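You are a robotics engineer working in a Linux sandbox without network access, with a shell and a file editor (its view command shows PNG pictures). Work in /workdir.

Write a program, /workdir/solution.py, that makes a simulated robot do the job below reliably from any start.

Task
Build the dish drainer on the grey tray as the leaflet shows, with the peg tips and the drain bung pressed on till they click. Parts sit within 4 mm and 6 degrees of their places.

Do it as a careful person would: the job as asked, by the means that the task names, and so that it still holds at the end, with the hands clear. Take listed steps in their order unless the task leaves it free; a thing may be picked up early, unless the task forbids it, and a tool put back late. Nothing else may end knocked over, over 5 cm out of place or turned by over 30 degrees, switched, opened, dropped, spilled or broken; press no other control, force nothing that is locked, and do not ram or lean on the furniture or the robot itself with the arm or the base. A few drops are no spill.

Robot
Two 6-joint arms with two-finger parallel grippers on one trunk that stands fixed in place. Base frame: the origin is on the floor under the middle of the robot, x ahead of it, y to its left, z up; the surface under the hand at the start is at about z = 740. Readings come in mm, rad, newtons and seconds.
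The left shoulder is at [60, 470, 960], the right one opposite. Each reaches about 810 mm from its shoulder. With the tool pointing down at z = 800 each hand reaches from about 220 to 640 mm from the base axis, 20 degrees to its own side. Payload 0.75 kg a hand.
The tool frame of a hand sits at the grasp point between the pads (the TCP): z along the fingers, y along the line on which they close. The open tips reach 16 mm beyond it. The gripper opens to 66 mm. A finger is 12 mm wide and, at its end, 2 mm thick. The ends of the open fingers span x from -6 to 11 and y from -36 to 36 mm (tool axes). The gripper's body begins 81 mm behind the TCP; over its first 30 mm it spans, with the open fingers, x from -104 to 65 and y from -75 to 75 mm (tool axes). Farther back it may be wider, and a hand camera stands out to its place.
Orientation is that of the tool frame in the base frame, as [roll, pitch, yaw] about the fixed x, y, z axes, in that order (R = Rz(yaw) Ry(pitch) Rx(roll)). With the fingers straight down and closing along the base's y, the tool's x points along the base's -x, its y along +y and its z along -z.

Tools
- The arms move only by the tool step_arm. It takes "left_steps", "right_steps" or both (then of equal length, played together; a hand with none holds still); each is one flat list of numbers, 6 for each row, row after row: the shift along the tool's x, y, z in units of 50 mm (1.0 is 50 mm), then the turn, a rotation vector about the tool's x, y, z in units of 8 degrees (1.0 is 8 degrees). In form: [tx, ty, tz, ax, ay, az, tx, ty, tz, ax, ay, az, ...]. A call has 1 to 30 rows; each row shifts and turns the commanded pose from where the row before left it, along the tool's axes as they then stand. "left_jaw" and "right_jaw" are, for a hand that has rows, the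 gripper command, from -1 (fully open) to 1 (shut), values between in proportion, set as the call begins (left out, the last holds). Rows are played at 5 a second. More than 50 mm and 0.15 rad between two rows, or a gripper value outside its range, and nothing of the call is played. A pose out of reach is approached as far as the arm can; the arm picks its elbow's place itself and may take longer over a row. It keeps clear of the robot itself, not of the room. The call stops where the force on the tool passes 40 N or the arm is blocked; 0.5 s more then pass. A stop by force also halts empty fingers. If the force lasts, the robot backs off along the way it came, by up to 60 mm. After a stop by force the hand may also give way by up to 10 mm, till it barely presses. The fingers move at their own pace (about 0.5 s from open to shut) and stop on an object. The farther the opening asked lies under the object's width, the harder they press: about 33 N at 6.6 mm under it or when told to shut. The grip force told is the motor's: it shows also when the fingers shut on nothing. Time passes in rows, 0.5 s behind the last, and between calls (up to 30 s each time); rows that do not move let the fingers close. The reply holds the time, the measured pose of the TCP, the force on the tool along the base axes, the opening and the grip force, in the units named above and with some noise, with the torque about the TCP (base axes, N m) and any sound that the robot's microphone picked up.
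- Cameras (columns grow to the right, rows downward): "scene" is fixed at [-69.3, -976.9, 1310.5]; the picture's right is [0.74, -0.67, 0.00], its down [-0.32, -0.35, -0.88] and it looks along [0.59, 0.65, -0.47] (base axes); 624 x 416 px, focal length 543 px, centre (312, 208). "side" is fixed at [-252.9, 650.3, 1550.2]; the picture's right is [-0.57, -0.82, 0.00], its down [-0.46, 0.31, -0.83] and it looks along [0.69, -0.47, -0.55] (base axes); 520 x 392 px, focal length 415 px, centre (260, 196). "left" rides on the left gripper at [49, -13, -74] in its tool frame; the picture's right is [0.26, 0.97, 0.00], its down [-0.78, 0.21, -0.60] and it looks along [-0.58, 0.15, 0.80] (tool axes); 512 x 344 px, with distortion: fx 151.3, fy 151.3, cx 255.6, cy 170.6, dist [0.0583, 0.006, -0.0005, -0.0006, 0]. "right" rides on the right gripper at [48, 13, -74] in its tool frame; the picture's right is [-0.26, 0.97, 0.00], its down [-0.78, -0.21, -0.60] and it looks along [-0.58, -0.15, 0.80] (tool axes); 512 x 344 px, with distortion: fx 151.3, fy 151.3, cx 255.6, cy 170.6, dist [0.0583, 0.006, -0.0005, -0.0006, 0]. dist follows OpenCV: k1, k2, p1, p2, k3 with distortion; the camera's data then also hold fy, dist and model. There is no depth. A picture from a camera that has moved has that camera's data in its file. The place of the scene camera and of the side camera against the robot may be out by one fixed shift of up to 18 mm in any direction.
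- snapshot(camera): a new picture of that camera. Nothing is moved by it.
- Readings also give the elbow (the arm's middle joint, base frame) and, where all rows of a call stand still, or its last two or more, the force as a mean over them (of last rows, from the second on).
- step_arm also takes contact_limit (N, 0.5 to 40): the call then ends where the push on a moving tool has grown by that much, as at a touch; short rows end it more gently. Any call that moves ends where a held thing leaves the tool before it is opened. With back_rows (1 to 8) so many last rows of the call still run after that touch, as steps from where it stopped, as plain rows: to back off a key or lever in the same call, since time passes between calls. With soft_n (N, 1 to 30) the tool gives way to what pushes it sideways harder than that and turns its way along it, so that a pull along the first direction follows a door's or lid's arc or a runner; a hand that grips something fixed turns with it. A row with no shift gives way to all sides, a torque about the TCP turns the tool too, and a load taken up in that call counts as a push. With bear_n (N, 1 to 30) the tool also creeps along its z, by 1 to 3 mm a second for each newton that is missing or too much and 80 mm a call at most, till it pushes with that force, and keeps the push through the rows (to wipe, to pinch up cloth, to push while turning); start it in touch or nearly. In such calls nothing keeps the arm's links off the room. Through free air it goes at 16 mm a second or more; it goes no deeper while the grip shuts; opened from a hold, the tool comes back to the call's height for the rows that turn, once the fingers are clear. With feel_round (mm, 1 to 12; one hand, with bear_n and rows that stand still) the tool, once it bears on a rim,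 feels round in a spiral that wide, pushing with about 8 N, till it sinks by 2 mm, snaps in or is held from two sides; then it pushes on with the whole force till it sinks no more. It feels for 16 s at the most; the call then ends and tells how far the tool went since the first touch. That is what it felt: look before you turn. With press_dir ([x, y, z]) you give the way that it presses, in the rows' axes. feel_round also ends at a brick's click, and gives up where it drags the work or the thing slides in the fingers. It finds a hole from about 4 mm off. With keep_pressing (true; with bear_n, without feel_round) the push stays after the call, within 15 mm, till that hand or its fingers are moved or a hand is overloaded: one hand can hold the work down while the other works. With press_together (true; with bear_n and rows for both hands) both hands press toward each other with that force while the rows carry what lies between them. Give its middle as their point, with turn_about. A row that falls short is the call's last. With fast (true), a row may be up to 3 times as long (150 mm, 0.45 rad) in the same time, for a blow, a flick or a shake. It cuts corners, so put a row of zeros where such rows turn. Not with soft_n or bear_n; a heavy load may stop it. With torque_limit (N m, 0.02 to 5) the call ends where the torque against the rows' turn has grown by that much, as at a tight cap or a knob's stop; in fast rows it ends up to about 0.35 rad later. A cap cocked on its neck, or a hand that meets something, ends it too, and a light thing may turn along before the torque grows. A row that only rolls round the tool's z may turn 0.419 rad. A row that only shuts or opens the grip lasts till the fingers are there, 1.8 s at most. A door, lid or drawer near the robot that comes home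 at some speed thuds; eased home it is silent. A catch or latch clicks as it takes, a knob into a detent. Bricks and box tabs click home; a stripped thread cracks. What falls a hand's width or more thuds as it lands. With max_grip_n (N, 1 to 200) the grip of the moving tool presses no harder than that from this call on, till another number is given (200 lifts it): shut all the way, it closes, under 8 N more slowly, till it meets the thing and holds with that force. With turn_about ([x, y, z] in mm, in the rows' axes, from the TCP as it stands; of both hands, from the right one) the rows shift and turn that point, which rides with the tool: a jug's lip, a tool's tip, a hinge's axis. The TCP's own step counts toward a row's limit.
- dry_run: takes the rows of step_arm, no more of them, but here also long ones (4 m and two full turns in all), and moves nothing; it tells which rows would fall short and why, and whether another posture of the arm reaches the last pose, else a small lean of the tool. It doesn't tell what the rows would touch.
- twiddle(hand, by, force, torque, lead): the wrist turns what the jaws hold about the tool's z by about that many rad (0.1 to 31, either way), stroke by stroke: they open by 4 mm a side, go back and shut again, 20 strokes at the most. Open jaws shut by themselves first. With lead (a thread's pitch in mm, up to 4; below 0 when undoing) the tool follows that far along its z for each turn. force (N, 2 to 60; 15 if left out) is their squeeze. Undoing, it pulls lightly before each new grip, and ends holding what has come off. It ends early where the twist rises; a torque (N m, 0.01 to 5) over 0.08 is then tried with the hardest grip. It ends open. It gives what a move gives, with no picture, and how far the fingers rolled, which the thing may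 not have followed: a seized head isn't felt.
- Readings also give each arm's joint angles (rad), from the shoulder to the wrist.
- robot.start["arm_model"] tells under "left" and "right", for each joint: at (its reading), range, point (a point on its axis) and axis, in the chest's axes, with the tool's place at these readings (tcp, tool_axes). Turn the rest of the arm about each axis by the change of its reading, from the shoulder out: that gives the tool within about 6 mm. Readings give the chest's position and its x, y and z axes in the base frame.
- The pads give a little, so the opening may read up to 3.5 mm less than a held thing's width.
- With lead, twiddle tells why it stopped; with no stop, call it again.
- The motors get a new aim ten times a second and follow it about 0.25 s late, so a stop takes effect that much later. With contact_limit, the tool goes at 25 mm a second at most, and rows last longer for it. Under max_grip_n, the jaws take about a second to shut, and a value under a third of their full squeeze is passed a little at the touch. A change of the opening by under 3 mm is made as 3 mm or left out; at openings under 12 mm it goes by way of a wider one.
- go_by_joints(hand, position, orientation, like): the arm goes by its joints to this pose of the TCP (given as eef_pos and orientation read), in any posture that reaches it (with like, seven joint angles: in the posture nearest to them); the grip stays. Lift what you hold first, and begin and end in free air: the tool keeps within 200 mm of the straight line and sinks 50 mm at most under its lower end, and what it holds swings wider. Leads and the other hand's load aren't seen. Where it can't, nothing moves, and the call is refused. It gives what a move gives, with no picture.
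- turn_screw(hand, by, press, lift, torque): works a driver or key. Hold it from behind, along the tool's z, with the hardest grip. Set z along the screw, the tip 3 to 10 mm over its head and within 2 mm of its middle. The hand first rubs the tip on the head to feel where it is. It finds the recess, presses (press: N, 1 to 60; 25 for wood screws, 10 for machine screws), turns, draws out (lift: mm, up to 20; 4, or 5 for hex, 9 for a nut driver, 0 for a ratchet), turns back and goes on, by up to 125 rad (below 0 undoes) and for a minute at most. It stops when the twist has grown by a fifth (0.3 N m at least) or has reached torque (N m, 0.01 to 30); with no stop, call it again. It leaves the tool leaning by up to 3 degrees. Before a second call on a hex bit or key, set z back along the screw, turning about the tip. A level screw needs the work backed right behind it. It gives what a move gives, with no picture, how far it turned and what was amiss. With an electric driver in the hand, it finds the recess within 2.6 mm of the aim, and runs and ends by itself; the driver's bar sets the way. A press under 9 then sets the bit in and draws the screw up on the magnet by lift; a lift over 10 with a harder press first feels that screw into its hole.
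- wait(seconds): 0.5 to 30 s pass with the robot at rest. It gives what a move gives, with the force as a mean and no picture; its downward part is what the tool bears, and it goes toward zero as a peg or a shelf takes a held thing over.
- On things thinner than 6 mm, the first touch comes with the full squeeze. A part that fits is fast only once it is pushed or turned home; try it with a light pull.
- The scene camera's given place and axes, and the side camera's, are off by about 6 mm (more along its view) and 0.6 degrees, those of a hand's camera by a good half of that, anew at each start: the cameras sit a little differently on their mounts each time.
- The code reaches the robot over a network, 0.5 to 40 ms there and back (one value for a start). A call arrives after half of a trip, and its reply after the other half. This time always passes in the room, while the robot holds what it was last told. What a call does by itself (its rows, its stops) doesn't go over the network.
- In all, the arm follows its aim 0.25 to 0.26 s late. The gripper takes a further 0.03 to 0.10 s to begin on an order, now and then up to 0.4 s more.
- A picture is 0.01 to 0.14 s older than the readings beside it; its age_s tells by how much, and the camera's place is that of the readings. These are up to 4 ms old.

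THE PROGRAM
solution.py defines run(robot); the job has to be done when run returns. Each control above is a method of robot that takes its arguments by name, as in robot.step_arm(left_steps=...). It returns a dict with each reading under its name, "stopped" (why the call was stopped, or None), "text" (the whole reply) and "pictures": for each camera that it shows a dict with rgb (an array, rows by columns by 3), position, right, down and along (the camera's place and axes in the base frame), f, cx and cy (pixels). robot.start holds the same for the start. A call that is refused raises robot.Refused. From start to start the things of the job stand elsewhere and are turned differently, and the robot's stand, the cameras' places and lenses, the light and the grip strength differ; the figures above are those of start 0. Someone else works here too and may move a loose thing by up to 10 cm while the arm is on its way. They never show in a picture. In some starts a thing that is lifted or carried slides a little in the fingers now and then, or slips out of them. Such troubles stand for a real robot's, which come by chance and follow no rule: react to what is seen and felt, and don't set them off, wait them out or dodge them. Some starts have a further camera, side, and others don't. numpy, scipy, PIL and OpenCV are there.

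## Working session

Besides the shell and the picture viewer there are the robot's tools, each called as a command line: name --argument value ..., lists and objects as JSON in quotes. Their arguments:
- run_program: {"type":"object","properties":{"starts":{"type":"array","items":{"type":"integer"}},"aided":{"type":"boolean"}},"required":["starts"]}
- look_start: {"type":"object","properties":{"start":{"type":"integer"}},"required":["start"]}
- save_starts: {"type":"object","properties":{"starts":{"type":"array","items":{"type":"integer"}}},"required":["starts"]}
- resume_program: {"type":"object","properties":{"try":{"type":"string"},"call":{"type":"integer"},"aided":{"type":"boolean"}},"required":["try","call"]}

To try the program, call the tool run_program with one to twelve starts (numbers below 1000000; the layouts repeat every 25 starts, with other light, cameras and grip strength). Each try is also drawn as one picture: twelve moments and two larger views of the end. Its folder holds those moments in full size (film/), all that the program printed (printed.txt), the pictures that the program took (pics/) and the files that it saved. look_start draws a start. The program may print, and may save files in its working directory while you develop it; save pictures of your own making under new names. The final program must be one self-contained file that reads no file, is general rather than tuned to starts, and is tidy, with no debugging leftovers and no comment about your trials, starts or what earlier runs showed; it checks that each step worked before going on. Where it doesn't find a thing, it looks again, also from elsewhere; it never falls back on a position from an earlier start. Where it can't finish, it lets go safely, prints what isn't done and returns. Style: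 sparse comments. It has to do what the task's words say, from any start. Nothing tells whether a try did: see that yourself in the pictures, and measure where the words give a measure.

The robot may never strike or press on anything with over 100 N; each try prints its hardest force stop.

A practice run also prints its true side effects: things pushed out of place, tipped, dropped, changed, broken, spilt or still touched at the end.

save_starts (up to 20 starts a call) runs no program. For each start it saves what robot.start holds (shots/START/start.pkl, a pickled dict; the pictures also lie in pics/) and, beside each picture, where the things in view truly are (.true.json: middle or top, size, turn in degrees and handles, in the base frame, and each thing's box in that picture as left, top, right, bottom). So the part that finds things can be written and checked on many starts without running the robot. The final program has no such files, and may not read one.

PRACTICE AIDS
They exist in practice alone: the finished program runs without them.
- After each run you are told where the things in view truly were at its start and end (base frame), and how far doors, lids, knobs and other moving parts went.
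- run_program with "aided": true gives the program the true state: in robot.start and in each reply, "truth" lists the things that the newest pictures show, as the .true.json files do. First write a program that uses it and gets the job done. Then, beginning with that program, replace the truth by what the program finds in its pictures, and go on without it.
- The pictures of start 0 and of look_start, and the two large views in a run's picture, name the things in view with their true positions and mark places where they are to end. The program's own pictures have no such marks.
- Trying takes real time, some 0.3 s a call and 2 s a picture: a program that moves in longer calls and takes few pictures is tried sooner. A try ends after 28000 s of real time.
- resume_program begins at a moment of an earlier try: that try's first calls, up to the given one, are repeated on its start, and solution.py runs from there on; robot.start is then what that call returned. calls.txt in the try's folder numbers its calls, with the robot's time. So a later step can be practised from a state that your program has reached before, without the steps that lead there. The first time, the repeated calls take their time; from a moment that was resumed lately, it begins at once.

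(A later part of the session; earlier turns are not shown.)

View /workdir/dev/v/a.png

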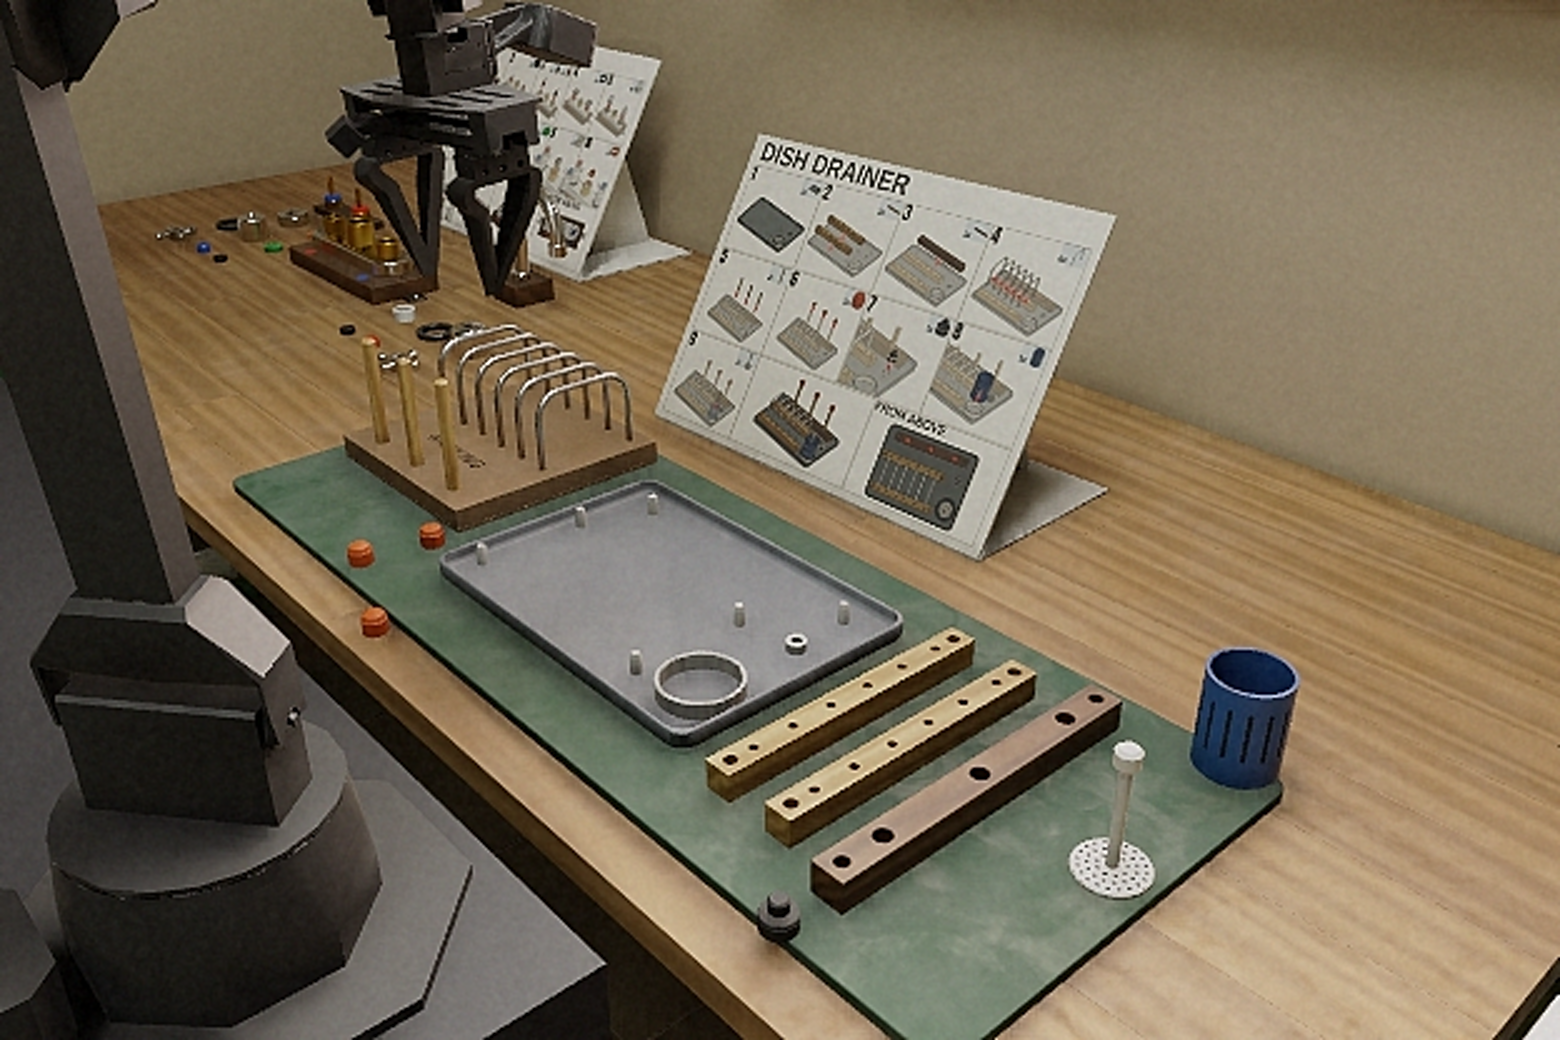

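View /workdir/dev/v/b.png

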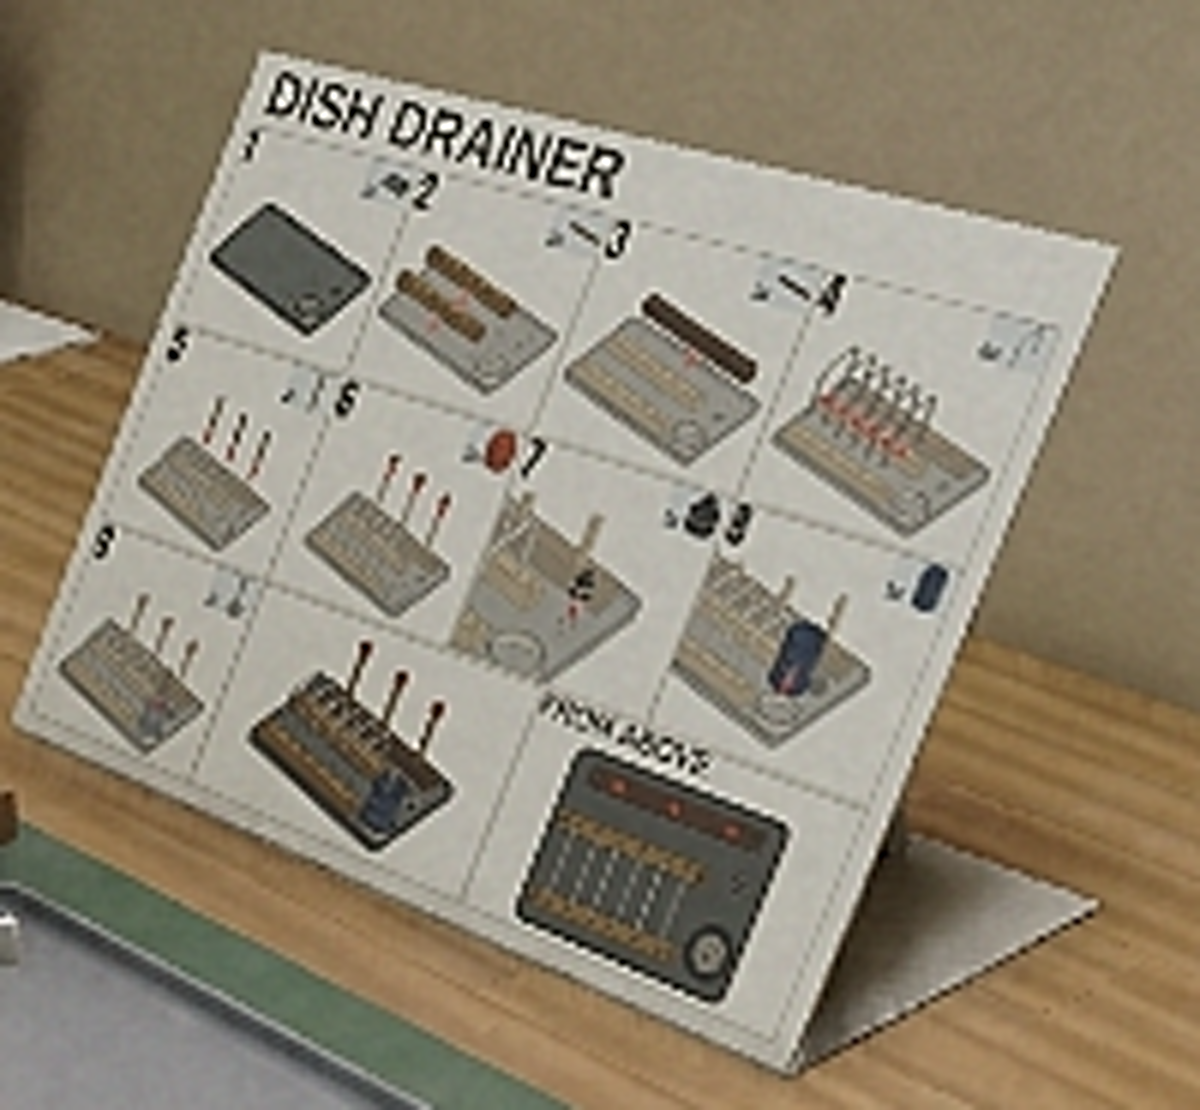

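```bash
cd /workdir; python3 -c "
import pickle, cv2, numpy as np, json
ims=[]
for i in range(25):
    s=pickle.load(open(f'shots/{i}/start.pkl','rb'))
    im=s['pictures']['scene']['rgb'][:,:,::-1].copy()
    cv2.putText(im,str(i),(5,25),0,0.9,(0,255,255),2)
    ims.append(im)
    th={}
    for c in s['pictures']:
        for t in json.load(open(f'shots/{i}/pics/000_{c}.true.json'))['things']:
            th[(t['name'],tuple(t['centre']))]=t
    out=[]
    hs=0;ps=0
    for k in sorted(th):
        t=th[k]
        if t['name']=='plate hoop':
            hs+=1
            if hs>1: continue
        if t['name']=='glass peg':
            ps+=1
            if ps>1: continue
        out.append('%s %d,%d,%d/%d'%(t['name'].replace('lift out ','').replace('cutlery ','').replace('drainer ','').replace('plate ','').replace('glass ',''),*t['centre'],t['yaw']))
    print(i,'; '.join(out))
for j in range(3):
    sub=ims[1+j*8:1+j*8+8]+[ims[0]]
    cv2.imwrite(f'dev/v/m{j}.png',np.vstack([np.hstack(sub[r*3:r*3+3]) for r in range(3)]))
"
```

```text
0 cup 625,-664,786/60; tray 470,-260,761/-90; peg 430,-15,813/-90; hoop rail 470,-521,761/0; hoop rail 470,-465,761/0; strainer 482,-671,795/29; peg rail 470,-579,762/0; peg tip 384,-56,759/-99; hoop 556,-35,800/-90
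1 cup 642,-564,786/158; tray 476,-207,761/-10; peg 411,195,813/-88; hoop rail 474,-383,761/2; hoop rail 476,-438,761/2; strainer 326,-565,795/-159; peg rail 478,-496,762/2; peg tip 345,232,759/-129; hoop 536,220,800/-88
2 cup 566,-656,786/-65; tray 462,-255,761/-92; peg 429,-9,813/-92; hoop rail 415,-519,761/-4; hoop rail 456,-460,761/-2; strainer 474,-654,795/42; peg rail 452,-574,762/-2; peg tip 313,44,759/-59; hoop 554,-33,800/-92
3 cup 604,-665,786/-123; tray 470,-260,761/-90; peg 430,-15,813/-90; hoop rail 470,-521,761/0; hoop rail 470,-465,761/0; strainer 369,-673,795/-138; peg rail 507,-582,762/-8; peg tip 290,-125,749/-84; hoop 556,-35,800/-90
4 cup 617,-625,786/-20; tray 464,-211,761/-90; peg 426,34,813/-90; hoop rail 462,-472,761/0; hoop rail 463,-416,761/0; strainer 307,-351,795/-18; peg rail 462,-530,762/0; peg tip 315,198,759/-172; hoop 552,13,800/-90
5 cup 451,-661,786/-110; tray 470,-260,761/-90; peg 430,-15,813/-90; hoop rail 470,-521,761/0; hoop rail 470,-465,761/0; strainer 341,-671,795/-12; peg rail 470,-579,762/0; peg tip 340,89,759/27; hoop 556,-35,800/-90
6 cup 527,-506,786/-89; tray 432,-70,761/-172; peg 367,260,813/-89; hoop rail 422,-319,761/1; hoop rail 424,-375,761/1; strainer 279,-495,795/158; peg rail 425,-433,762/1; peg tip 267,228,759/-162; hoop 493,283,800/-89
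7 cup 656,-667,781/138; tray 470,-260,761/-90; peg 430,-15,813/-90; hoop rail 470,-521,761/0; hoop rail 516,-471,761/176; strainer 470,-655,795/-90; peg rail 470,-579,762/0; peg tip 347,-72,759/89; hoop 556,-35,800/-90
8 cup 657,-553,781/-114; tray 470,-160,761/-90; peg 430,85,813/-90; hoop rail 470,-421,761/0; hoop rail 470,-365,761/0; strainer 470,-555,795/-90; peg rail 470,-479,762/0; peg tip 380,54,759/-158; hoop 556,65,800/-90
9 cup 569,-605,786/-89; tray 463,-211,761/-89; peg 418,163,813/-89; hoop rail 466,-416,761/1; hoop rail 467,-472,761/1; strainer 498,-609,795/-83; peg rail 468,-530,762/1; peg tip 299,172,759/170; hoop 543,185,800/-89
10 cup 640,-666,786/-71; tray 477,-266,761/-90; peg 435,109,813/-90; hoop rail 276,-279,751/87; hoop rail 504,-535,761/177; strainer 410,-662,795/-3; peg rail 478,-585,762/0; peg tip 317,-72,759/167; hoop 561,95,800/-90
11 cup 593,-523,786/22; tray 530,-156,761/179; peg 484,258,813/-88; hoop rail 546,-320,761/2; hoop rail 548,-376,761/2; strainer 399,-510,795/106; peg rail 550,-434,762/2; peg tip 373,10,759/17; hoop 609,282,800/-88
12 cup 517,-662,786/-90; tray 417,-267,761/-90; peg 377,-22,813/-90; hoop rail 417,-528,761/0; hoop rail 417,-472,761/0; strainer 269,-357,795/2; peg rail 417,-586,762/0; peg tip 265,-69,759/-53; hoop 503,-42,800/-90
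13 cup 613,-545,786/-97; tray 440,-194,761/1; peg 430,85,813/-90; hoop rail 281,-523,751/-90; hoop rail 470,-365,761/0; strainer 470,-555,795/-90; peg rail 470,-479,762/0; peg tip 316,147,759/10; hoop 556,65,800/-90
14 cup 559,-657,786/-89; tray 454,-264,761/-89; peg 410,111,813/-89; hoop rail 457,-525,761/1; hoop rail 457,-469,761/1; strainer 459,-658,795/-89; peg rail 458,-582,762/1; peg tip 359,-36,759/170; hoop 535,132,800/-89
15 cup 588,-702,786/-3; tray 454,-310,761/-90; peg 413,-65,813/-90; hoop rail 454,-571,761/0; hoop rail 454,-515,761/0; strainer 454,-705,795/-90; peg rail 454,-629,762/0; peg tip 350,-36,759/137; hoop 539,-85,800/-90
16 cup 588,-664,783/77; tray 437,-270,761/-87; peg 376,-18,813/-91; hoop rail 410,-524,761/-1; hoop rail 410,-468,761/-1; strainer 483,-654,795/-80; peg rail 409,-582,762/-1; peg tip 277,-174,759/4; hoop 502,-39,800/-91
17 cup 655,-645,781/106; tray 474,-258,761/-91; peg 438,-13,813/-91; hoop rail 471,-519,761/-1; hoop rail 471,-463,761/-1; strainer 398,-662,795/-49; peg rail 454,-581,762/-176; peg tip 275,-62,749/130; hoop 564,-35,800/-91
18 cup 601,-659,786/77; tray 437,-250,761/89; peg 430,-15,813/-90; hoop rail 470,-521,761/0; hoop rail 470,-465,761/0; strainer 381,-640,795/-154; peg rail 470,-579,762/0; peg tip 293,89,749/90; hoop 556,-35,800/-90
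19 cup 319,-498,786/56; tray 465,-61,761/3; peg 430,135,813/-90; hoop rail 397,-249,761/180; hoop rail 470,-315,761/0; strainer 502,-491,795/-166; peg rail 470,-429,762/0; peg tip 325,262,759/52; hoop 556,115,800/-90
20 cup 601,-674,786/60; tray 477,-207,761/-173; peg 430,-15,813/-90; hoop rail 428,-389,761/170; hoop rail 502,-506,761/176; strainer 433,-663,795/-93; peg rail 470,-579,762/0; peg tip 309,78,759/-107; hoop 556,-35,800/-90
21 cup 653,-562,782/-51; tray 474,-158,761/-91; peg 437,87,813/-91; hoop rail 294,-325,751/-90; hoop rail 471,-363,761/-1; strainer 313,-564,795/-17; peg rail 470,-477,762/-1; peg tip 328,170,759/51; hoop 562,66,800/-91
22 cup 586,-645,786/-176; tray 468,-230,761/-176; peg 430,-15,813/-90; hoop rail 470,-521,761/0; hoop rail 470,-465,761/0; strainer 441,-671,795/-17; peg rail 470,-579,762/0; peg tip 310,0,759/102; hoop 556,-35,800/-90
23 cup 620,-555,786/-90; tray 513,-181,761/90; peg 480,85,813/-90; hoop rail 520,-421,761/0; hoop rail 520,-365,761/0; strainer 419,-558,795/76; peg rail 520,-479,762/0; peg tip 412,31,759/-91; hoop 606,65,800/-90
24 cup 582,-670,786/7; tray 463,-260,761/-90; peg 423,-15,813/-90; hoop rail 277,-604,751/-89; hoop rail 462,-465,761/0; strainer 370,-656,795/133; peg rail 462,-579,762/0; peg tip 334,-12,759/81; hoop 549,-36,800/-90
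```

View /workdir/dev/v/m0.png

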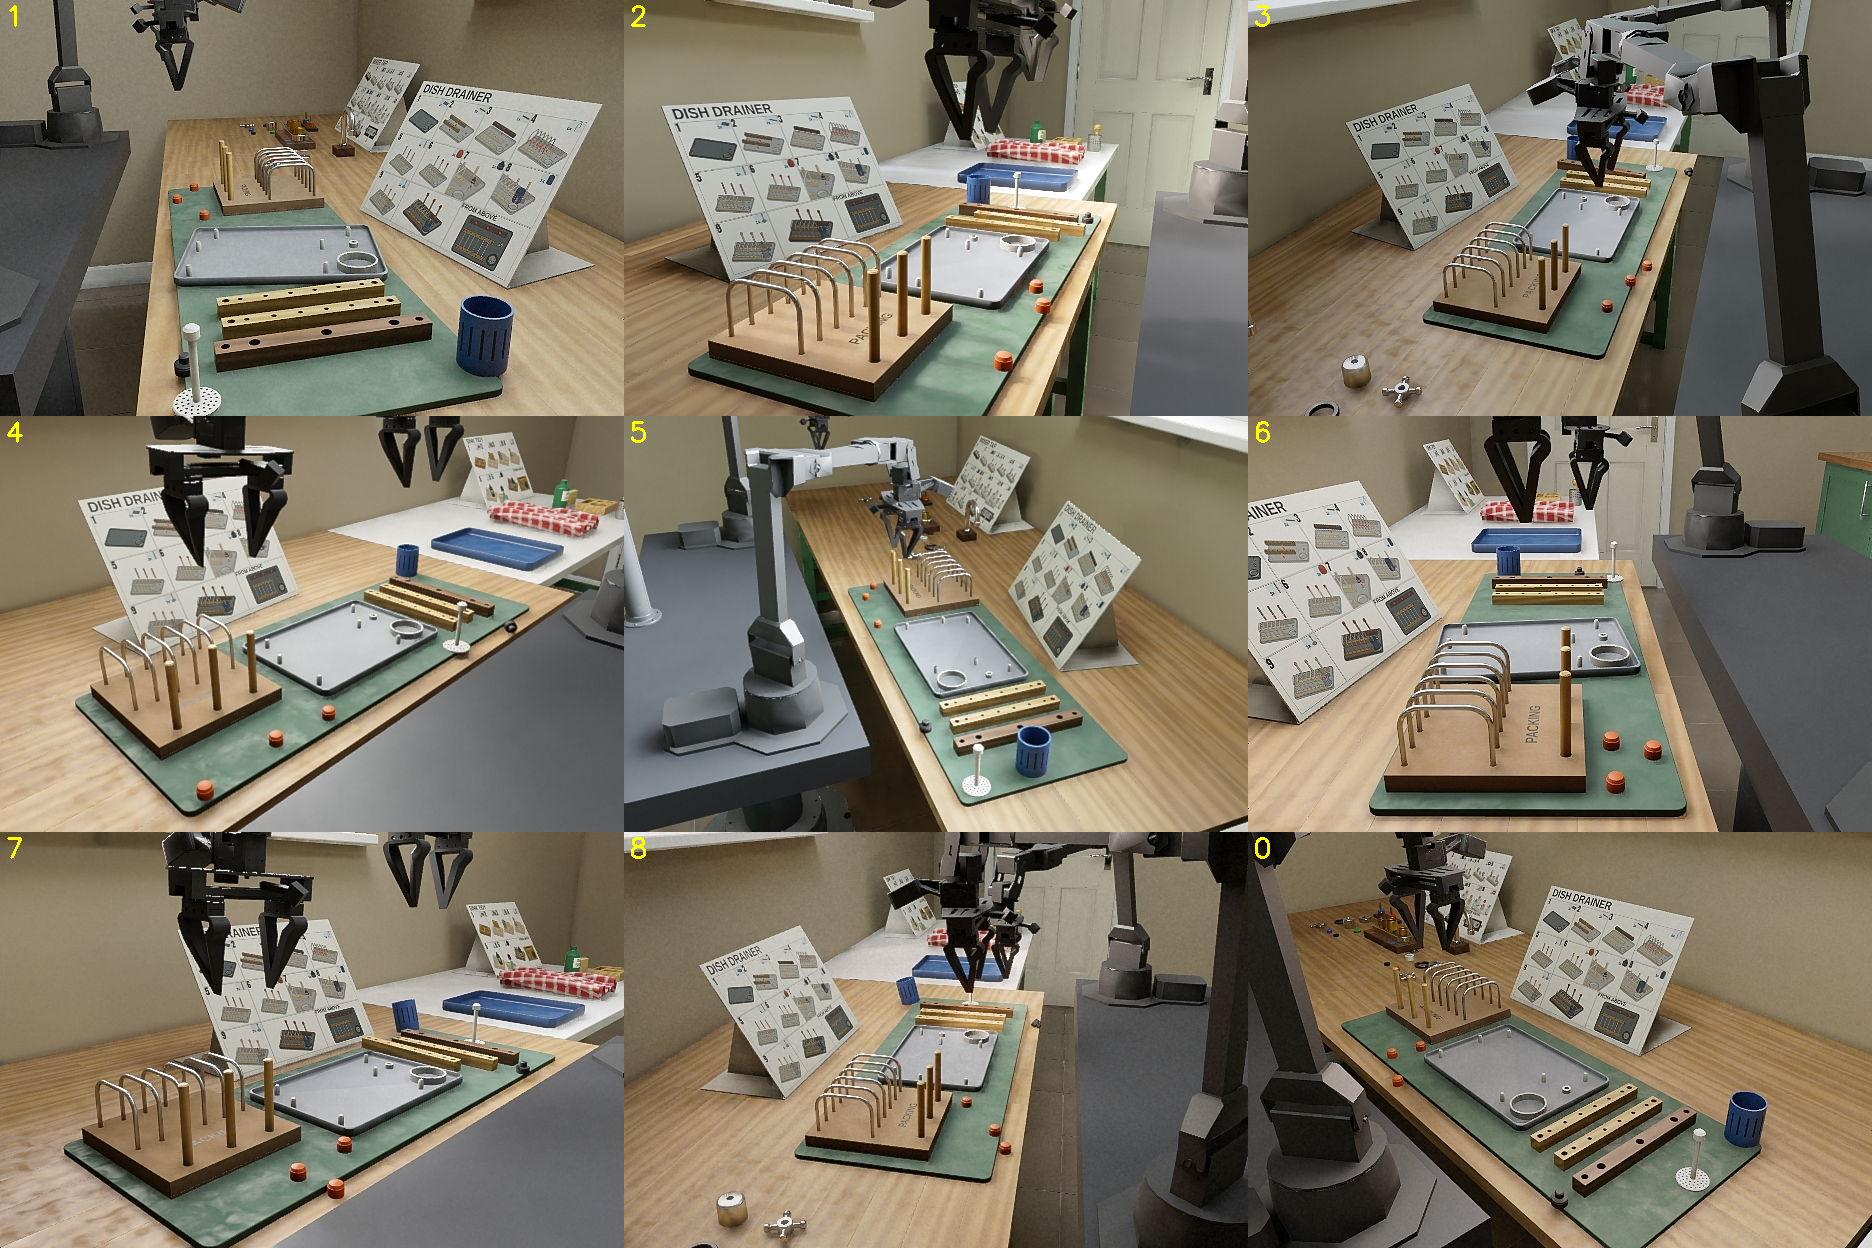

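View /workdir/dev/v/m1.png

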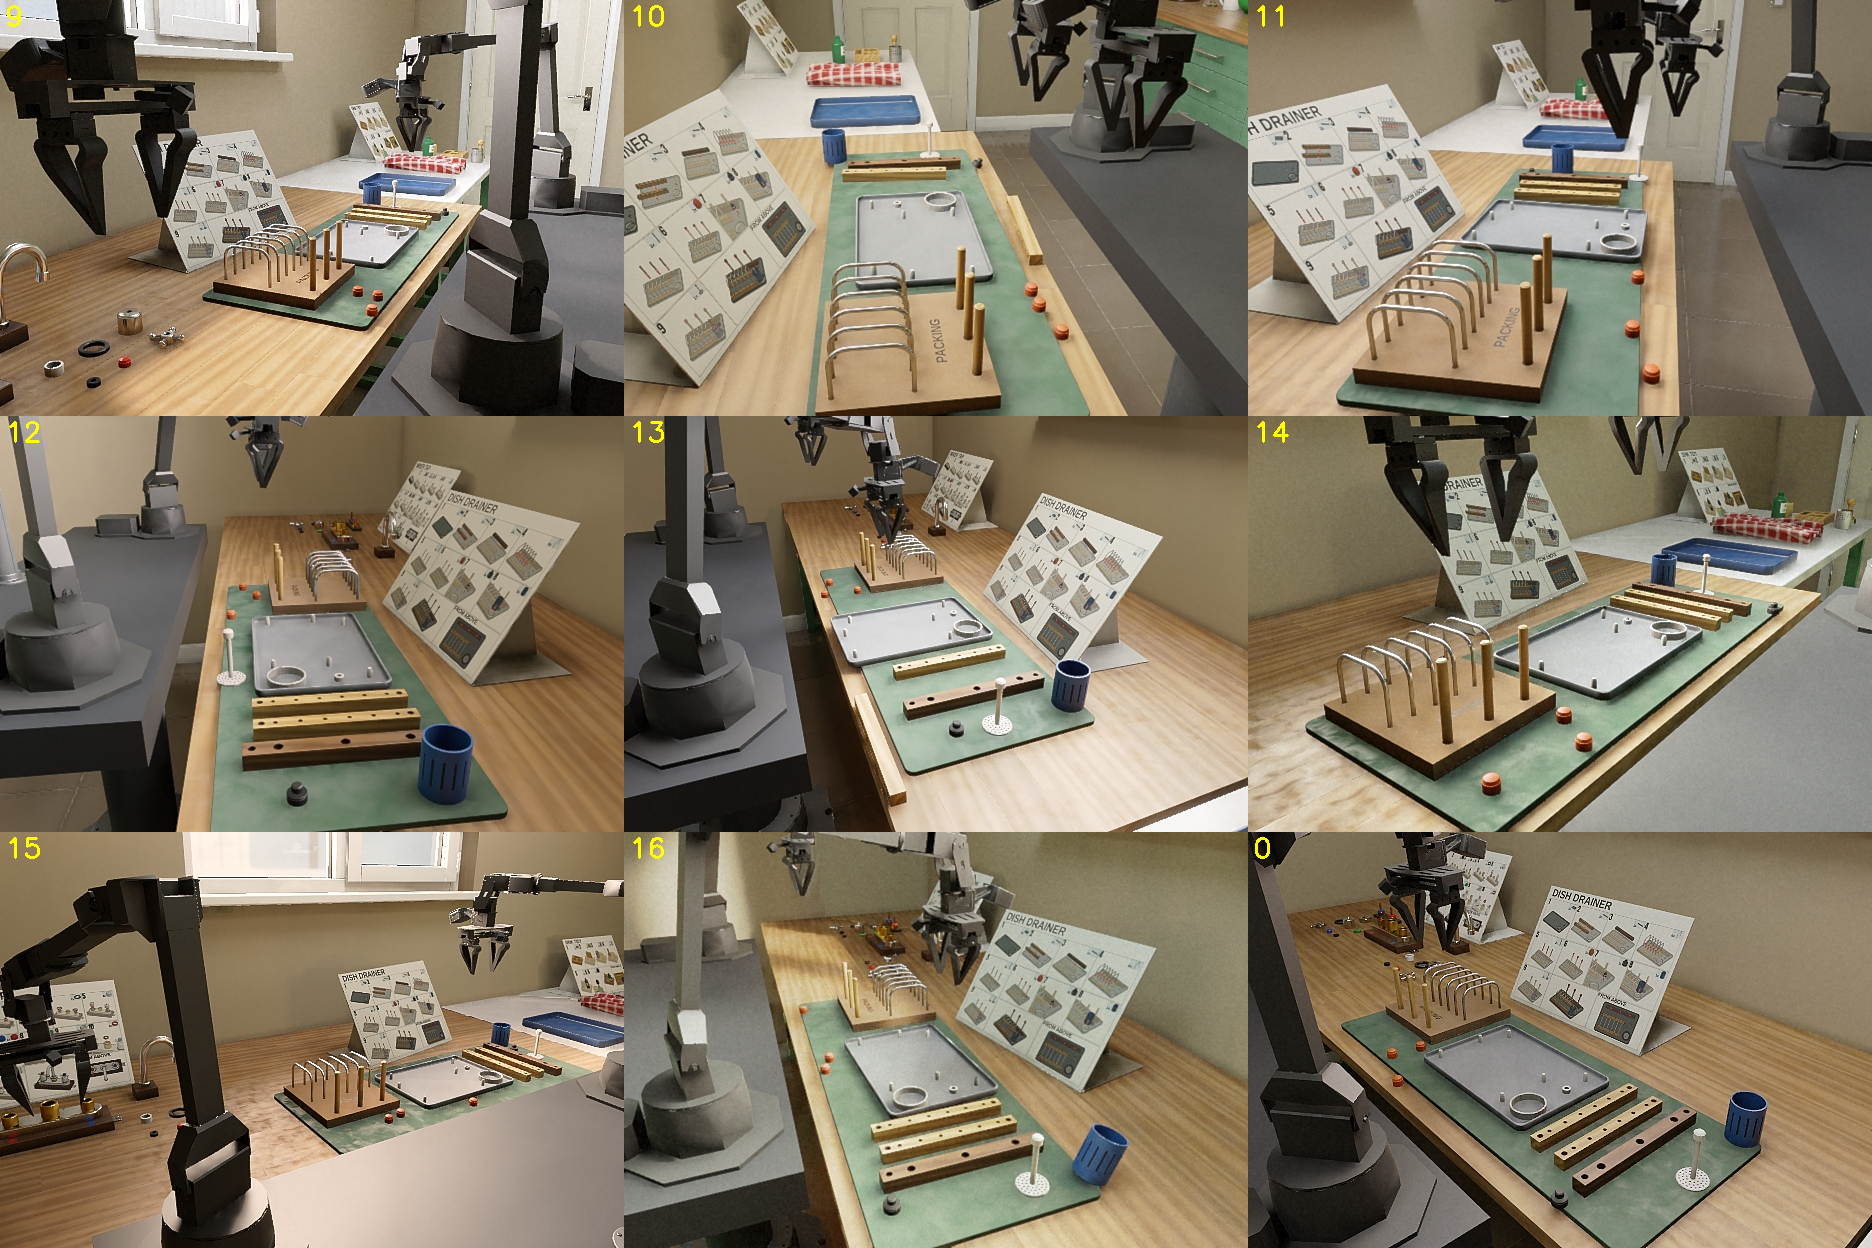

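View /workdir/dev/v/m2.png

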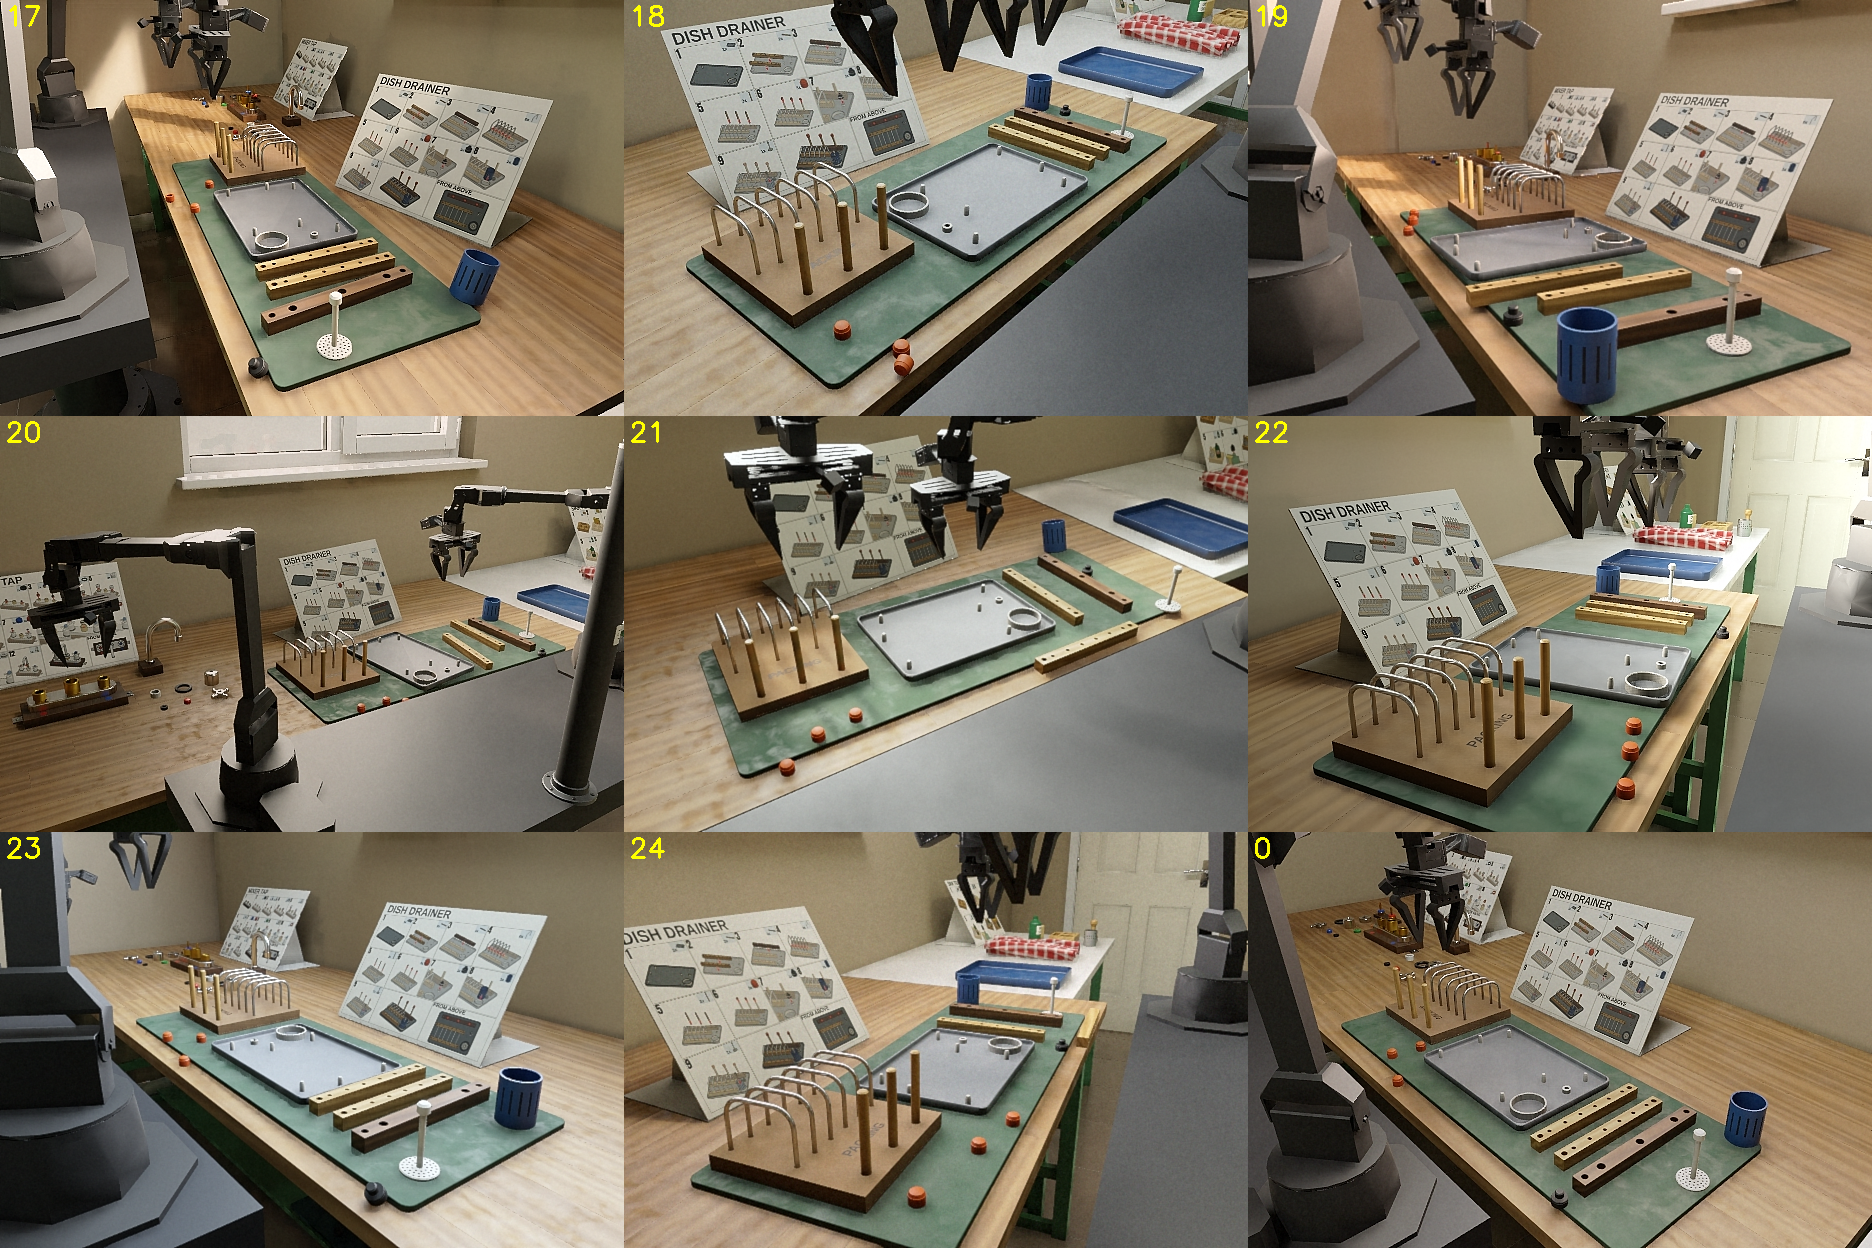

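```bash
cd /workdir; python3 -c "
import pickle, cv2, numpy as np, json
for i in range(25):
    s=pickle.load(open(f'shots/{i}/start.pkl','rb'))
    th={}
    for c in s['pictures']:
        for t in json.load(open(f'shots/{i}/pics/000_{c}.true.json'))['things']:
            th[(t['name'],tuple(t['centre']))]=t
    for k,t in th.items():
        if t['tilt'] or t['foot_top_z'][0]<749: print(i,t)
    names=set(k[0] for k in th)
print(names)
def crop(i,c,x0,y0,x1,y1,z):
    s=pickle.load(open(f'shots/{i}/start.pkl','rb'))
    im=s['pictures'][c]['rgb'][:,:,::-1]
    return cv2.resize(im[y0:y1,x0:x1],None,fx=z,fy=z,interpolation=cv2.INTER_CUBIC)
a=np.hstack([crop(10,'scene',340,140,480,360,3),crop(13,'scene',200,196,340,416,3),crop(24,'scene',380,100,520,320,3),crop(18,'scene',190,196,330,416,3)])
cv2.imwrite('dev/v/a.png',a)
"
```

```text
3 {'name': 'peg tip', 'centre': [290.0, -125.0, 749.0], 'size': [20.0, 20.0, 18.0], 'yaw': -84.0, 'tilt': 0, 'foot_top_z': [740.0, 758.0], 'box': [309, 185, 317, 195]}
7 {'name': 'cutlery cup', 'centre': [656.0, -667.0, 781.0], 'size': [56.0, 56.0, 72.0], 'yaw': 138.0, 'tilt': 15, 'foot_top_z': [736.0, 827.0], 'box': [398, 294, 446, 347]}
8 {'name': 'cutlery cup', 'centre': [657.0, -553.0, 781.0], 'size': [56.0, 56.0, 72.0], 'yaw': -114.0, 'tilt': 15, 'foot_top_z': [737.0, 826.0], 'box': [378, 255, 419, 301]}
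10 {'name': 'hoop rail', 'centre': [276.0, -279.0, 751.0], 'size': [230.0, 22.0, 22.0], 'yaw': 87.0, 'tilt': 90, 'foot_top_z': [740.0, 762.0], 'box': [239, 111, 308, 158]}
13 {'name': 'hoop rail', 'centre': [281.0, -523.0, 751.0], 'size': [230.0, 22.0, 22.0], 'yaw': -90.0, 'tilt': 90, 'foot_top_z': [740.0, 762.0], 'box': [194, 75, 233, 111]}
16 {'name': 'cutlery cup', 'centre': [588.0, -664.0, 783.0], 'size': [56.0, 56.0, 72.0], 'yaw': 77.0, 'tilt': 21, 'foot_top_z': [737.0, 828.0], 'box': [126, 67, 159, 103]}
17 {'name': 'cutlery cup', 'centre': [655.0, -645.0, 781.0], 'size': [56.0, 56.0, 72.0], 'yaw': 106.0, 'tilt': 15, 'foot_top_z': [737.0, 825.0], 'box': [331, 255, 358, 288]}
17 {'name': 'peg tip', 'centre': [275.0, -62.0, 749.0], 'size': [20.0, 20.0, 18.0], 'yaw': 130.0, 'tilt': 180, 'foot_top_z': [740.0, 758.0], 'box': [161, 194, 167, 200]}
18 {'name': 'peg tip', 'centre': [293.0, 89.0, 749.0], 'size': [20.0, 20.0, 18.0], 'yaw': 90.0, 'tilt': 0, 'foot_top_z': [740.0, 758.0], 'box': [98, 169, 107, 178]}
21 {'name': 'hoop rail', 'centre': [294.0, -325.0, 751.0], 'size': [230.0, 22.0, 22.0], 'yaw': -90.0, 'tilt': 0, 'foot_top_z': [740.0, 762.0], 'box': [197, 128, 272, 162]}
21 {'name': 'cutlery cup', 'centre': [653.0, -562.0, 782.0], 'size': [56.0, 56.0, 72.0], 'yaw': -51.0, 'tilt': 16, 'foot_top_z': [736.0, 827.0], 'box': [57, 179, 94, 213]}
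24 {'name': 'hoop rail', 'centre': [277.0, -604.0, 751.0], 'size': [230.0, 22.0, 22.0], 'yaw': -89.0, 'tilt': 90, 'foot_top_z': [740.0, 762.0], 'box': [207, 260, 275, 345]}
{'cutlery cup', 'hoop rail', 'glass peg', 'plate hoop', 'peg tip', 'drainer tray', 'lift out strainer', 'peg rail'}
```

View /workdir/dev/v/a.png

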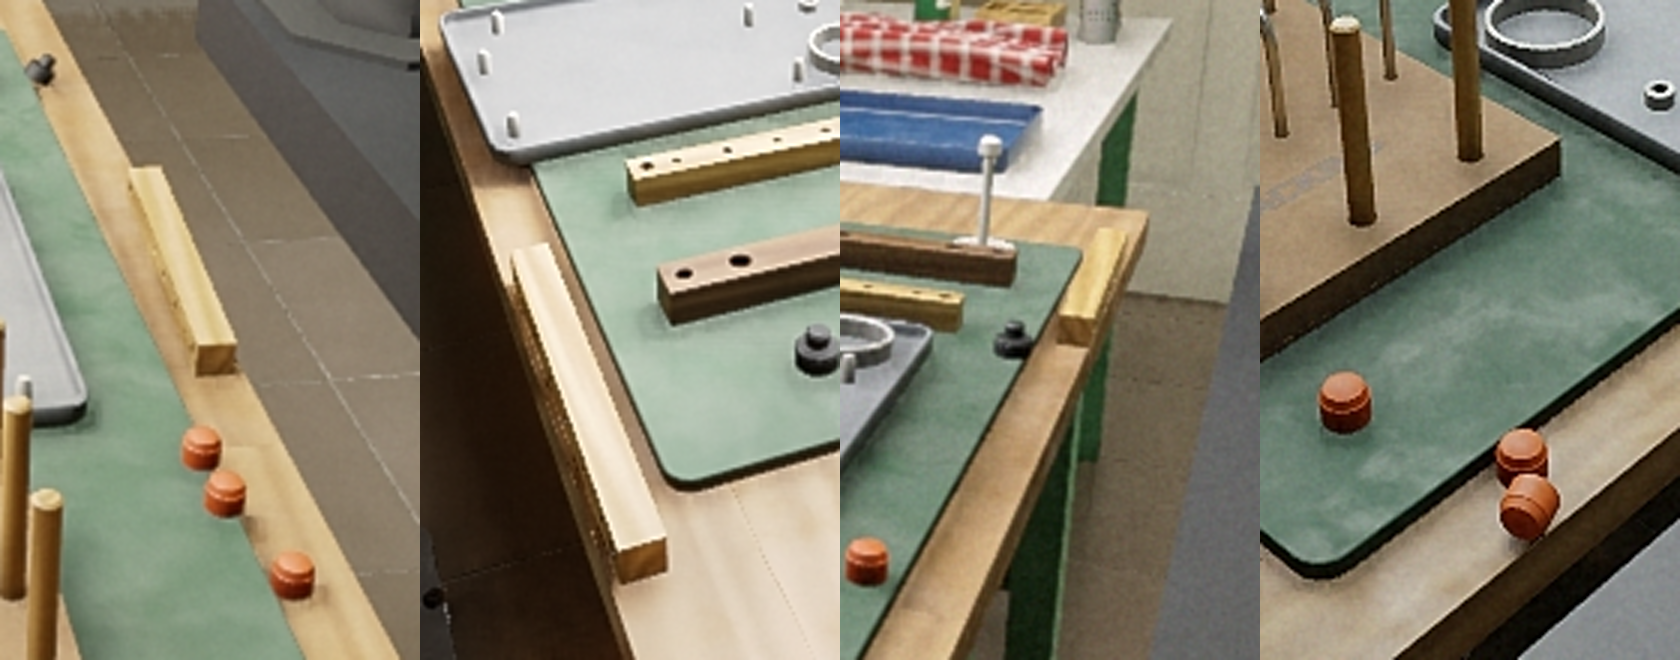

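```bash
cd /workdir; cat > solution.py <<'EOF'
import numpy as np, time, pickle
from scipy.spatial.transform import Rotation as Rot
def run(robot):
    log=[]
    st={'r':robot.start}
    def pose(h):
        r=st['r']; return np.array(r[h+'_eef_pos']),Rot.from_euler('xyz',r[h+'_orientation']).as_matrix()
    def rep(tag,r):
        st['r']=r
        print(tag,r['time'],r['right_eef_pos'],r['right_orientation'],r['right_ft_force'],r['right_width'],r['stopped'],list(r.get('pictures',{})))
    def snap(c,tag):
        r=robot.snapshot(camera=c)
        log.append((tag,r)); return r
    print([m for m in dir(robot) if not m.startswith('_')])
    r=robot.step_arm(right_steps=[0]*6); rep('zero',r); print(r['text']); print(r.keys())
    for i in range(3): rep('zero',robot.step_arm(right_steps=[0]*12))
    for i in range(6): rep('x+1mm',robot.step_arm(right_steps=[0.02,0,0,0,0,0]))
    for i in range(6): rep('x-1mm',robot.step_arm(right_steps=[-0.02,0,0,0,0,0]))
    for i in range(6): rep('y+1mm',robot.step_arm(right_steps=[0,0.02,0,0,0,0]))
    for i in range(6): rep('y-1mm',robot.step_arm(right_steps=[0,-0.02,0,0,0,0]))
    for i in range(6): rep('z+1mm',robot.step_arm(right_steps=[0,0,0.02,0,0,0]))
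    for i in range(6): rep('z-1mm',robot.step_arm(right_steps=[0,0,-0.02,0,0,0]))
    r=snap('right','a'); print(r['text']); print(r.keys())
    print(robot.dry_run(right_steps=[-8,3,0,0,0,0]))
    D=np.diag([-1.,1,-1])
    def go(h,p,R,**k):
        p0,R0=pose(h)
        rv=Rot.from_matrix(R0.T@R).as_rotvec()
        n=int(max(np.linalg.norm(p-p0)/30,np.linalg.norm(rv)/0.12,1))+1
        rows=[];Rc=R0
        for i in range(n):
            rows+=list(Rc.T@(p-p0)/n/50)+list(rv/n/np.radians(8)); Rc=Rc@Rot.from_rotvec(rv/n).as_matrix()
        rows+=[0]*6
        r=robot.step_arm(**{h+'_steps':rows},**k); st['r']=r
        p1,R1=pose(h); print('go',h,p,p1-p,np.degrees(Rot.from_matrix(R1@R.T).as_rotvec()).round(2),r['stopped'],r['time'],r[h+'_ft_force'])
    for p in [(470,-260,900),(450,-340,830),(450,-180,830),(520,-350,810),(400,-465,810),(470,-500,810),(540,-550,810),(400,-570,810),(330,-590,810),(400,-640,900),(540,-640,900),(400,-400,900),(340,-100,900),(350,-70,810)]:
        go('right',np.array(p,float),D); snap('right',str(p))
    snap('scene','s')
    go('right',np.array([330,-200,1000.]),D)
    for p in [(400,400,1000),(400,170,950),(470,170,900),(500,200,860)]:
        go('left',np.array(p,float),D); snap('left',str(p))
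    for j in [0,0.6,1]:
        r=robot.step_arm(right_steps=[0]*18,right_jaw=j); rep('jaw',r); snap('right','jaw')
    pickle.dump(log,open('log.pkl','wb'))
EOF
```

```text
(no output)
```

run_program --starts '[0]' --aided true

```text
start 0: the program ran to its end; ended at 72 s after 86 calls; force stops 0; side effects: none; picture: runs/003_start0/film.png
truly, at the start (base frame, mm): drainer tray middle [470.0, -260.0, 761.0], turned -90.0 degrees; hoop rail middle [470.0, -465.0, 761.0], turned 0.0 degrees; hoop rail middle [470.0, -521.0, 761.0], turned 0.0 degrees; peg rail middle [470.0, -579.0, 762.0], turned 0.0 degrees; plate hoop middle [556.0, 135.0, 800.0], turned -90.0 degrees; plate hoop middle [556.0, 101.0, 800.0], turned -90.0 degrees; plate hoop middle [556.0, 67.0, 800.0], turned -90.0 degrees; plate hoop middle [556.0, 33.0, 800.0], turned -90.0 degrees; plate hoop middle [556.0, -1.0, 800.0], turned -90.0 degrees; plate hoop middle [556.0, -35.0, 800.0], turned -90.0 degrees; glass peg middle [430.0, 115.0, 813.0], turned -90.0 degrees; glass peg middle [430.0, 50.0, 813.0], turned -90.0 degrees; glass peg middle [430.0, -15.0, 813.0], turned -90.0 degrees; cutlery cup middle [625.0, -664.0, 786.0], turned 60.0 degrees; lift out strainer middle [482.0, -671.0, 795.0], turned 29.0 degrees; peg tip middle [384.0, -56.0, 759.0], turned -99.0 degrees
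truly, at the end (base frame, mm): drainer tray middle [470.0, -260.0, 761.0], turned -90.0 degrees; hoop rail middle [470.0, -465.0, 761.0], turned 0.0 degrees; hoop rail middle [470.0, -521.0, 761.0], turned 0.0 degrees; peg rail middle [470.0, -579.0, 762.0], turned 0.0 degrees; plate hoop middle [556.0, 135.0, 800.0], turned -90.0 degrees; plate hoop middle [556.0, 101.0, 800.0], turned -90.0 degrees; plate hoop middle [556.0, 67.0, 800.0], turned -90.0 degrees; plate hoop middle [556.0, 33.0, 800.0], turned -90.0 degrees; plate hoop middle [556.0, -1.0, 800.0], turned -90.0 degrees; plate hoop middle [556.0, -35.0, 800.0], turned -90.0 degrees; glass peg middle [430.0, 115.0, 813.0], turned -90.0 degrees; glass peg middle [430.0, 50.0, 813.0], turned -90.0 degrees; glass peg middle [430.0, -15.0, 813.0], turned -90.0 degrees; cutlery cup middle [625.0, -664.0, 786.0], turned 60.0 degrees; lift out strainer middle [482.0, -671.0, 795.0], turned 29.0 degrees; peg tip middle [384.0, -56.0, 759.0], turned -99.0 degrees
0, 'tilt': 0, 'foot_top_z': [754.0, 872.0]}, {'name': 'cutlery cup', 'centre': [625.0, -664.0, 786.0], 'size': [56.0, 56.0, 72.0], 'yaw': 60.0, 'tilt': 0, 'foot_top_z': [750.0, 822.0]}, {'name': 'lift out strainer', 'centre': [482.0, -671.0, 795.0], 'size': [48.0, 48.0, 90.0], 'yaw': 29.0, 'tilt': 0, 'foot_top_z': [750.0, 840.0]}, {'name': 'peg tip', 'centre': [384.0, -56.0, 759.0], 'size': [20.0, 20.0, 18.0], 'yaw': -99.0, 'tilt': 0, 'foot_top_z': [750.0, 768.0]}], 'pictures': {}}
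go right [ 470. -260.  900.] [-3.6  0.8  4.8] [ 0.21 -0.   -0.09] None 32.8 [-7.6, -4.3, -0.7]
go right [ 450. -340.  830.] [8.  2.9 2. ] [ 0.32 -0.23  0.21] None 34.4 [3.2, 1.3, 1.0]
go right [ 450. -180.  830.] [-3.  -4.  -1.5] [ 0.03 -0.17 -0.02] None 36.4 [-7.6, -4.7, 0.2]
go right [ 520. -350.  810.] [-0.5  2.9 -0.8] [-0.03  0.23 -0.21] None 38.5 [-8.4, -1.9, 1.2]
go right [ 400. -465.  810.] [-0.8 -0.3 -7. ] [0.32 1.26 0.2 ] None 40.5 [5.7, 0.2, -2.7]
go right [ 470. -500.  810.] [-1.2  3.2  9.6] [-0.04 -1.49 -0.21] None 41.9 [-6.5, 1.2, 0.7]
go right [ 540. -550.  810.] [ 0.9 -0.5 -2.8] [ 0.09 -0.11  0.09] None 43.3 [-8.6, 1.0, 1.7]
go right [ 400. -570.  810.] [ 1.8 -0.7 -5.4] [ 0.61  1.26 -0.1 ] None 45.1 [7.2, -1.4, -1.9]
go right [ 330. -590.  810.] [1.3 2.8 2.2] [ 0.09  0.11 -0.09] None 46.5 [6.2, -2.7, -2.9]
go right [ 400. -640.  900.] [-6.2  0.6  5.7] [-0.32 -1.2   0.09] None 48.2 [-5.4, 3.0, -1.4]
go right [ 540. -640.  900.] [ 0.7 -0.8  0.5] [-0.09 -0.23  0.21] None 50.0 [-9.8, 3.7, -1.6]
go right [ 400. -400.  900.] [ 3.2 -2.1 -9.3] [-0.72  1.38 -0.08] None 52.8 [7.9, 1.4, -0.7]
go right [ 340. -100.  900.] [ 0.5 -4.1  5.1] [-0.32 -1.43  0.09] None 55.8 [-4.6, -6.6, -0.4]
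go right [350. -70. 810.] [-1.1 -2.3 -1.5] [-0.38 -0.11  0.09] None 57.4 [-4.9, -7.3, 1.1]
go right [ 330. -200. 1000.] [ 0.1  6.4 -8.7] [-0.61  0.8   0.1 ] None 59.8 [3.2, 5.3, -0.6]
go left [ 400.  400. 1000.] [-3.   2.8  1.8] [ 0.61  0.29 -0.09] None 62.3 [-5.5, 0.4, -0.7]
go left [400. 170. 950.] [ 1.8  0.2 -2. ] [ 0.49 -0.52 -0.02] None 64.7 [-6.3, 5.3, -1.8]
go left [470. 170. 900.] [-2.5  3.4 -1.4] [ 0.49  0.17 -0.09] None 66.1 [-8.8, 5.9, -1.1]
go left [500. 200. 860.] [-0.2 -3.8 -0.1] [-0.09  0.52  0.38] None 67.3 [-8.7, 4.5, -0.3]
jaw 69.1 [329.7, -195.2, 992.3] [-3.131, -0.016, 3.141] [2.1, 3.0, -1.7] 33.0 None []
jaw 70.5 [329.7, -195.3, 992.5] [-3.131, -0.016, 3.141] [2.6, 2.8, -1.1] 13.0 None []
jaw 72.0 [329.6, -195.4, 992.9] [-3.131, -0.016, 3.141] [1.6, 3.1, -0.8] 0.0 None []
```

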